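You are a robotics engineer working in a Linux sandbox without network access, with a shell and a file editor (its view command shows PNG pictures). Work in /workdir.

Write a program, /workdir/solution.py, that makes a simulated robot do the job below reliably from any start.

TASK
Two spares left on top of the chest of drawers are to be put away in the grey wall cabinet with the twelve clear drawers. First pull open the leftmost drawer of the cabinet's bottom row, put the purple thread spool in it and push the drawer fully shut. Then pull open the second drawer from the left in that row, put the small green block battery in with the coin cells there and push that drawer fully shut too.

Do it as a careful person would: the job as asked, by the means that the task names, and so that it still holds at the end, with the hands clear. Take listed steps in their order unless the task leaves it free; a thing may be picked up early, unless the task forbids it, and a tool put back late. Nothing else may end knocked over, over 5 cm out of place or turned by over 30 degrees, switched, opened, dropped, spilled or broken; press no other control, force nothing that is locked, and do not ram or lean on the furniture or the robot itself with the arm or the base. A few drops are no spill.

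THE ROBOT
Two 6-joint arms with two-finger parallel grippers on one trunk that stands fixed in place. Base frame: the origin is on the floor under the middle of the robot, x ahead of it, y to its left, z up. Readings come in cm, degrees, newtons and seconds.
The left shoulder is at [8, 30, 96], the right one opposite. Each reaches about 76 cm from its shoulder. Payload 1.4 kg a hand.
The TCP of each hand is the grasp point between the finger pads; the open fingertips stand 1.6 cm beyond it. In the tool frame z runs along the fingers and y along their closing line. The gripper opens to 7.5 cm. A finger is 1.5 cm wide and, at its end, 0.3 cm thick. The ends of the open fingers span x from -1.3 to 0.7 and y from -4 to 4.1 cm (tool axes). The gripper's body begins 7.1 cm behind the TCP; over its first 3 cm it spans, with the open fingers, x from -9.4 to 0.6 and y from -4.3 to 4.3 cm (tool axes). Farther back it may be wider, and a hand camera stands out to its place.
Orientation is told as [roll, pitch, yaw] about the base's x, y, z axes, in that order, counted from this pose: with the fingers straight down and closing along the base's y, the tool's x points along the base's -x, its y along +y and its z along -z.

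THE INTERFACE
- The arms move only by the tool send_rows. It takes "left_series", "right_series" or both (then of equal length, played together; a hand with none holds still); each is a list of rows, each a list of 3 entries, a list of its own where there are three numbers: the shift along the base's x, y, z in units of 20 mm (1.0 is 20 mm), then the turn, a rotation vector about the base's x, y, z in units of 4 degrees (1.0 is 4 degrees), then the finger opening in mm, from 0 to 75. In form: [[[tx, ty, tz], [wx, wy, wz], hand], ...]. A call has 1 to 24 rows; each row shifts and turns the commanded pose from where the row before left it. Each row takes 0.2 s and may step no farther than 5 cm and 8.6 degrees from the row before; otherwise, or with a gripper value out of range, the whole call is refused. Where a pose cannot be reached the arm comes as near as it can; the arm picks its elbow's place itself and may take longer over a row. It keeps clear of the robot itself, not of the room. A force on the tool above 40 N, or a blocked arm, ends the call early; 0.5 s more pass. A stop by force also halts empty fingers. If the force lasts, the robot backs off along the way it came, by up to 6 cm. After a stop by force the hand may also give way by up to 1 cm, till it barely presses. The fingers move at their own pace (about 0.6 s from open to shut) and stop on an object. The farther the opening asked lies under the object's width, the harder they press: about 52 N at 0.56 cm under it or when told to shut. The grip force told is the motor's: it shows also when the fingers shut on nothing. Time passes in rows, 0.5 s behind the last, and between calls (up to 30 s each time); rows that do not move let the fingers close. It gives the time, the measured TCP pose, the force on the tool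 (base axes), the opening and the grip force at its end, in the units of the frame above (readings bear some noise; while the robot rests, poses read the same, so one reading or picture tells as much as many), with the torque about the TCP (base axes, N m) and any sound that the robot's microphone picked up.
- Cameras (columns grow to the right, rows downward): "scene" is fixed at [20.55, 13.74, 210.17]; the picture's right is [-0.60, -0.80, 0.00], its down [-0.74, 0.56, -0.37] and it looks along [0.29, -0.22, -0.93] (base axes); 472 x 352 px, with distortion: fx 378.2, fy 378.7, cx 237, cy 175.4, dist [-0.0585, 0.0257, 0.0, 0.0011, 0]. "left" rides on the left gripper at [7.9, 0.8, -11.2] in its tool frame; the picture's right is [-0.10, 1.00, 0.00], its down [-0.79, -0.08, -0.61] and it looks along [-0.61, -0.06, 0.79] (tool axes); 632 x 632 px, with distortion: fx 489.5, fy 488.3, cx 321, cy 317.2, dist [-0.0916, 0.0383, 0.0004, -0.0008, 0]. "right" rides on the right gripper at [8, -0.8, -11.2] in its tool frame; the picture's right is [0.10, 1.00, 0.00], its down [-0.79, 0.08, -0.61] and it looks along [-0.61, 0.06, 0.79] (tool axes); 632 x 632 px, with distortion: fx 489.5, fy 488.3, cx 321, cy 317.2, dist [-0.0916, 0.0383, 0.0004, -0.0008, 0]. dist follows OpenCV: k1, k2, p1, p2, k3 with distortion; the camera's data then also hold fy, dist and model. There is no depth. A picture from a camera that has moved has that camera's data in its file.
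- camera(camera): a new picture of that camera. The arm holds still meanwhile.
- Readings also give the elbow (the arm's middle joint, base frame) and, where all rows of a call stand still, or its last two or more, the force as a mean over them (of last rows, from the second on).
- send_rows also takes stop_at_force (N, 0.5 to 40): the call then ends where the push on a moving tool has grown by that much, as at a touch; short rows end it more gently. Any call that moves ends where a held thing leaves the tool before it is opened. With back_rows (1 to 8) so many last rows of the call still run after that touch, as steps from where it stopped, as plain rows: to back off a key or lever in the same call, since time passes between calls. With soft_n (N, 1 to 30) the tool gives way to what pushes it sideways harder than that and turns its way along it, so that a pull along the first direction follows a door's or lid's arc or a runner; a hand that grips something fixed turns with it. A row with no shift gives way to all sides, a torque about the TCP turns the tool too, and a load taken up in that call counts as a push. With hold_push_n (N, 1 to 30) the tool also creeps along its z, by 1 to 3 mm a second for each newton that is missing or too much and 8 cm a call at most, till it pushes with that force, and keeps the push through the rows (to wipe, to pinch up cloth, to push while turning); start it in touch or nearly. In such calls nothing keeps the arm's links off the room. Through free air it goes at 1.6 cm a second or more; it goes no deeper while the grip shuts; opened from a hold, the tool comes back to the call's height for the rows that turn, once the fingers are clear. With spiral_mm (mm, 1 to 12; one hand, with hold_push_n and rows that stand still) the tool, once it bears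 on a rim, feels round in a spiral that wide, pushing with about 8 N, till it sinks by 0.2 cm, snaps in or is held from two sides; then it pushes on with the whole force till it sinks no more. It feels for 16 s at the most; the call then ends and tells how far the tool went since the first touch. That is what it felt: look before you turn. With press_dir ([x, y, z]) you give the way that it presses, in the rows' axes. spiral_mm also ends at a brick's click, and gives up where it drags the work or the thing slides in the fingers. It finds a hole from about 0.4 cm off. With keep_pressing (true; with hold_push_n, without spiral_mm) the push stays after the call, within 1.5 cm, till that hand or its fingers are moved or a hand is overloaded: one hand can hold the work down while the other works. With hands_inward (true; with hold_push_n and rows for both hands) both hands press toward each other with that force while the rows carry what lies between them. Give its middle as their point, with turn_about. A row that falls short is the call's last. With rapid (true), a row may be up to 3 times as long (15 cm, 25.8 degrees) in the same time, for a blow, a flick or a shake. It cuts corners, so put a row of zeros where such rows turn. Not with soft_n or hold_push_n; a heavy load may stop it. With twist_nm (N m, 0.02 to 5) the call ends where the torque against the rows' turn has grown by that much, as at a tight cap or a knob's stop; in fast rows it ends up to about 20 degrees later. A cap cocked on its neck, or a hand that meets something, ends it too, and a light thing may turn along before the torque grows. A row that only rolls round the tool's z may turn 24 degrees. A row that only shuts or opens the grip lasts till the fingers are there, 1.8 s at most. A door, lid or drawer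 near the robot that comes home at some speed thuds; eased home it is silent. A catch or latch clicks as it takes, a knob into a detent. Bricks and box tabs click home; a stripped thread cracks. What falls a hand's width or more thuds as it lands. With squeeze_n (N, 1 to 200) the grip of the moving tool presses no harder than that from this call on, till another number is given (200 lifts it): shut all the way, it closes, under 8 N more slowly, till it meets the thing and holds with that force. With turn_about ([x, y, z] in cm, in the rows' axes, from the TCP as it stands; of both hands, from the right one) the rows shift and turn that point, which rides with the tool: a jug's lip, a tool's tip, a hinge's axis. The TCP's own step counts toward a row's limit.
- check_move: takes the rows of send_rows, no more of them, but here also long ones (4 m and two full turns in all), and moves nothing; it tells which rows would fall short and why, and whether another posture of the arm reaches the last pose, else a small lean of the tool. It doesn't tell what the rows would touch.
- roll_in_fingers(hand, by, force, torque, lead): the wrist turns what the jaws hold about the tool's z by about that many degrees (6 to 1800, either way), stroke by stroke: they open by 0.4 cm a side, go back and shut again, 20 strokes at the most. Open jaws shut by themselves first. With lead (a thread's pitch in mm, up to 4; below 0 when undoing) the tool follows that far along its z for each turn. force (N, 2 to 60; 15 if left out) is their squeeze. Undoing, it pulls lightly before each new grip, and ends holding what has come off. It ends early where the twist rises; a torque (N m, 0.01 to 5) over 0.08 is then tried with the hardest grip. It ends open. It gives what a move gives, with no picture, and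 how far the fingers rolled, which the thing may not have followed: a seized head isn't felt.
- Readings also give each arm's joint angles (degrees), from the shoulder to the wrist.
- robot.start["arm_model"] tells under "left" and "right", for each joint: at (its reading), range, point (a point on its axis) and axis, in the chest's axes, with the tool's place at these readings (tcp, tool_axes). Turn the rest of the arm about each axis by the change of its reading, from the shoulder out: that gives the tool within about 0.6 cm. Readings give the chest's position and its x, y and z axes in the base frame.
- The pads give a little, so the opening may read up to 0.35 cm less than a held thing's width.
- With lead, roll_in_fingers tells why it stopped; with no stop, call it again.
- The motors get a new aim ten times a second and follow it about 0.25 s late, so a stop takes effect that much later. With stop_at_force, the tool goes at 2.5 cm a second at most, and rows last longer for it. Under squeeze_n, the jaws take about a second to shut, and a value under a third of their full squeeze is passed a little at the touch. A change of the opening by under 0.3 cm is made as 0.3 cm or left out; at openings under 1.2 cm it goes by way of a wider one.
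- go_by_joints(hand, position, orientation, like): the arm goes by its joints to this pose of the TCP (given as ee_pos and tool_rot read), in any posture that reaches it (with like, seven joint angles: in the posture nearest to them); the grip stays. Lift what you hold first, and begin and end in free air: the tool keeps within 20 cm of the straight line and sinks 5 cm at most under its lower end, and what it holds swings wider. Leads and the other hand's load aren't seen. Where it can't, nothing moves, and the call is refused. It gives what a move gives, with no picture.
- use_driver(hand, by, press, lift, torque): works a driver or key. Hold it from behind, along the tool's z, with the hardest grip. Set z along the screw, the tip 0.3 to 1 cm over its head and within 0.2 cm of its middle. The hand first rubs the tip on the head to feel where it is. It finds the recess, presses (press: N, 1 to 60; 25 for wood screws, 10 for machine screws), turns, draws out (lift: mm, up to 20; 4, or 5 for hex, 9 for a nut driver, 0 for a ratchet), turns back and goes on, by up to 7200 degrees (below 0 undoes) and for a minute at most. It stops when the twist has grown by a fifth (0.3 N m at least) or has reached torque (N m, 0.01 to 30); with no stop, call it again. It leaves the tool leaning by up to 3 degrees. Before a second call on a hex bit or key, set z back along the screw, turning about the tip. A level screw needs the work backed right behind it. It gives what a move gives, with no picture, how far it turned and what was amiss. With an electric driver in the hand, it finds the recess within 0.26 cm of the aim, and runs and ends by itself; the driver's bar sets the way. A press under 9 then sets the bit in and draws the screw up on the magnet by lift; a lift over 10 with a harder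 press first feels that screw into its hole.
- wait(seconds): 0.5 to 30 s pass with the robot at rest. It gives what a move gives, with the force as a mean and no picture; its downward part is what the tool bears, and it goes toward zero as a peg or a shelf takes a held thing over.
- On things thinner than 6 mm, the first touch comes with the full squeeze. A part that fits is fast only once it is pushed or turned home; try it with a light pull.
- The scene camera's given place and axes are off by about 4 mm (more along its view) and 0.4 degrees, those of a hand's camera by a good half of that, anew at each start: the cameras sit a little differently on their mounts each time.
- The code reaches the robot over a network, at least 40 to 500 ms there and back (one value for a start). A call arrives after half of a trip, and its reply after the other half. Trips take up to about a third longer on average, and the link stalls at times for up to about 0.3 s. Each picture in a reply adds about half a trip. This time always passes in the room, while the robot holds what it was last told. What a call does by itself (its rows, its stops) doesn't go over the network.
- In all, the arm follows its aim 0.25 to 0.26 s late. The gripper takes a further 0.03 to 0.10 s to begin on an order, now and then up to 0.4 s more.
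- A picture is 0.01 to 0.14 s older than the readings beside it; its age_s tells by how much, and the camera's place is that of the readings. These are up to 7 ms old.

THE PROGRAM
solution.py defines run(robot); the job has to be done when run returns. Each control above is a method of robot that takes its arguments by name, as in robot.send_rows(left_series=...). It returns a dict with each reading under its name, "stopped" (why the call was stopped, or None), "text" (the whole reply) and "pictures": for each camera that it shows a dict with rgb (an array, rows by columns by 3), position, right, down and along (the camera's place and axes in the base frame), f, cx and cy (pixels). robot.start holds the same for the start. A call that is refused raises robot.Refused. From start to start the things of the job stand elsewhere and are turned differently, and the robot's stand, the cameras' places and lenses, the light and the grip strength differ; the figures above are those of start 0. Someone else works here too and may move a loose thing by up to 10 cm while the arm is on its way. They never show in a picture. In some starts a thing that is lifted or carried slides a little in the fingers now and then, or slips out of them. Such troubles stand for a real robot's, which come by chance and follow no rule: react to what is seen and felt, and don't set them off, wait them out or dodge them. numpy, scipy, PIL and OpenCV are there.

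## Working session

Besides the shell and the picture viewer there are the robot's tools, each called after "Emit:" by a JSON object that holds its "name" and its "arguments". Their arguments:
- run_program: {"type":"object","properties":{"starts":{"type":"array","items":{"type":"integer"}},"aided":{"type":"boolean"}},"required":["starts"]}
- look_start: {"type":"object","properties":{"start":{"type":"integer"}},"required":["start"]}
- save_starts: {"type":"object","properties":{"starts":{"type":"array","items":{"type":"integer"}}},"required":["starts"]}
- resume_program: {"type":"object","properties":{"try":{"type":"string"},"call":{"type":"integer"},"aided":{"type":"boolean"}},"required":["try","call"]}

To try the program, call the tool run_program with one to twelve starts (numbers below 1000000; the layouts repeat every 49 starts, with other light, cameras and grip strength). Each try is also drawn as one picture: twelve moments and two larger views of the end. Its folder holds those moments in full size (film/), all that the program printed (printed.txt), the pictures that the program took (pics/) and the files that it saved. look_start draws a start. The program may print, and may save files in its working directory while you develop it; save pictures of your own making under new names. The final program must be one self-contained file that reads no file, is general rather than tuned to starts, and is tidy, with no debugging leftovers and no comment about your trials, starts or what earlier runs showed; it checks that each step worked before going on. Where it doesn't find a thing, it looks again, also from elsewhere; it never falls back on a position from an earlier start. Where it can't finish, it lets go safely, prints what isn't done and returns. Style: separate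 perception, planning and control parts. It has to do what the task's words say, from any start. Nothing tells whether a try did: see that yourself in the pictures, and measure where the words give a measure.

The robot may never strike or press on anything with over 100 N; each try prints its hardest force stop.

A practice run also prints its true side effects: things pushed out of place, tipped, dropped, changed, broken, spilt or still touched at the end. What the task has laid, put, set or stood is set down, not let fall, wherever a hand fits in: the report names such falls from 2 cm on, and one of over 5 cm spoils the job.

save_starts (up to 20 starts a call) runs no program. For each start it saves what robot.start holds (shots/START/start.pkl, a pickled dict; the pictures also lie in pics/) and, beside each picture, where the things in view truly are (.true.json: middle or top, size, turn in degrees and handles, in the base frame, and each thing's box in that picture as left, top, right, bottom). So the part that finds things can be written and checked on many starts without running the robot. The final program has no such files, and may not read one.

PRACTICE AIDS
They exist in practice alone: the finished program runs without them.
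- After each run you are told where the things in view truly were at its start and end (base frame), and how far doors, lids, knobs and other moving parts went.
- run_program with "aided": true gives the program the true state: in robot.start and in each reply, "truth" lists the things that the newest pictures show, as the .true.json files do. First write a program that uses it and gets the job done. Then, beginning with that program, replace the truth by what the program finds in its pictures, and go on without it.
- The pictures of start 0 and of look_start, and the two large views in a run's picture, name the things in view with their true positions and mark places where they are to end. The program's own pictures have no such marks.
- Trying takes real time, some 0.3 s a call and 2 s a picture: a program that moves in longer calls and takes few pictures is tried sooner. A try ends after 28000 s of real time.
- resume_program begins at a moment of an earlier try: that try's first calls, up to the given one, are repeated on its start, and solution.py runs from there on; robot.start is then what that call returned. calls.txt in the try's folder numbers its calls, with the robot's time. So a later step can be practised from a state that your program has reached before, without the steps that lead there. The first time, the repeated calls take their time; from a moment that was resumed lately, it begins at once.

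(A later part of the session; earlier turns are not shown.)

View /tmp/z.png

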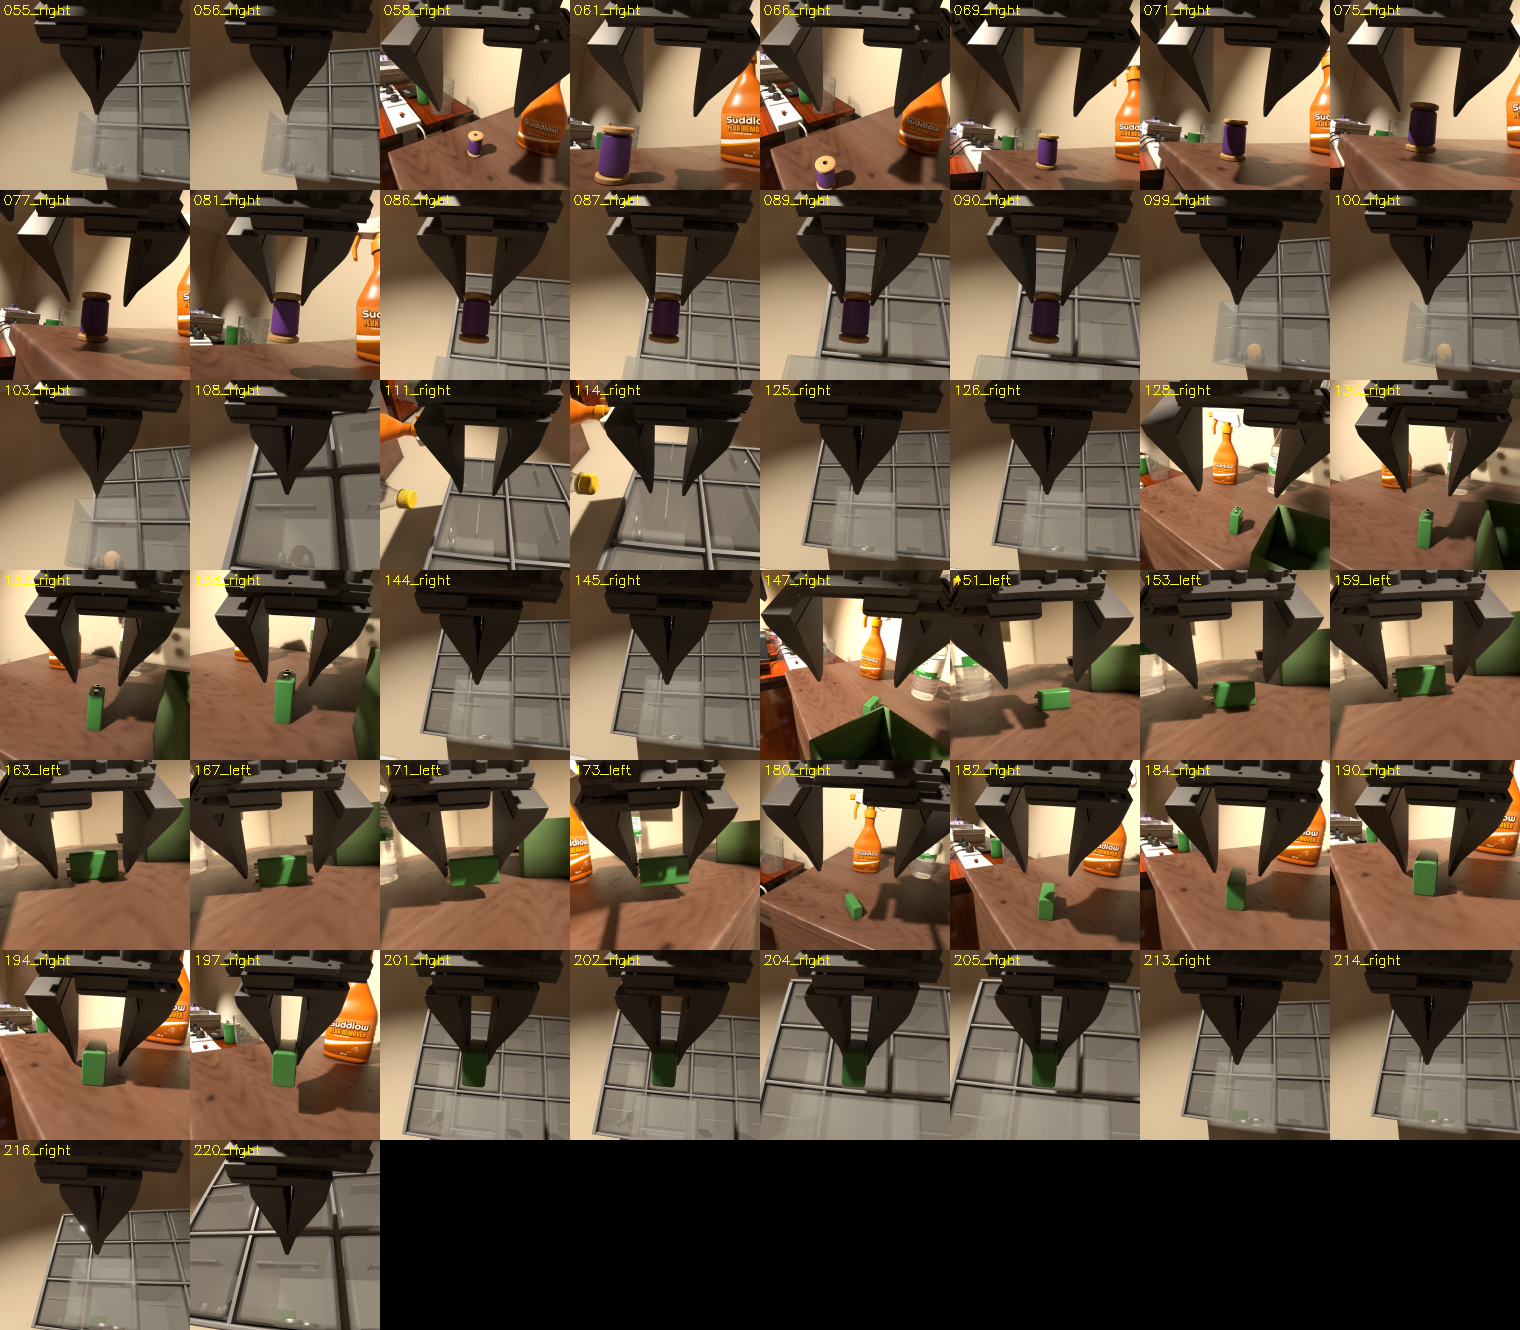

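```bash
cd /workdir; for d in runs/026_start40 runs/027_start48 runs/028_start250061; do cmp solution.py $d/solution.py && echo same; done; grep -n "^import\|^from" solution.py; grep -n "#" solution.py | grep -v "# ====" | cut -c1-130
```

```text
same
same
same
8:from collections import Counter, namedtuple
10:import cv2
11:import numpy as np
12:from scipy import ndimage
13:from scipy.spatial.transform import Rotation
17:# Geometry: poses (4 x 4, cm), cameras and the arms' kinematics
195:# Perception: fitting a model's edges to a picture
273:# Perception: the robot's own fingers, which tell how a hand's camera sits on its mount
274:# Points are in the tool's frame, with y counted outward from the finger's inner face.
323:# Perception: the cabinet
324:# Its frame: the origin lies on the front, where the bottom left cell's lower left bars
325:# cross; x points into the cabinet, y to the left, z up.
476:# Perception: the two spares
477:# A spare's frame lies in the middle of its body, with z along its length.
496:    thread, chamfer, flange = (1.25, 1.38), (1.05, 1.53), (1.4, 1.82)  # circles: radius, height
674:# Perception: the things that stand near the spares and have to be left alone
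737:# Planning: what is known of the room, and free ways through it
738:# A drawer's frame is the cabinet's, moved to the drawer's middle line and out with it.
914:# Planning: grasps
1031:# Planning: the way into a drawer
1119:# Control: one arm
1278:# Control: both arms in the room
1338:# Control: looking for things
1438:# Control: a drawer
1543:# Control: a spare, from the top into its open drawer
1705:# The job
```

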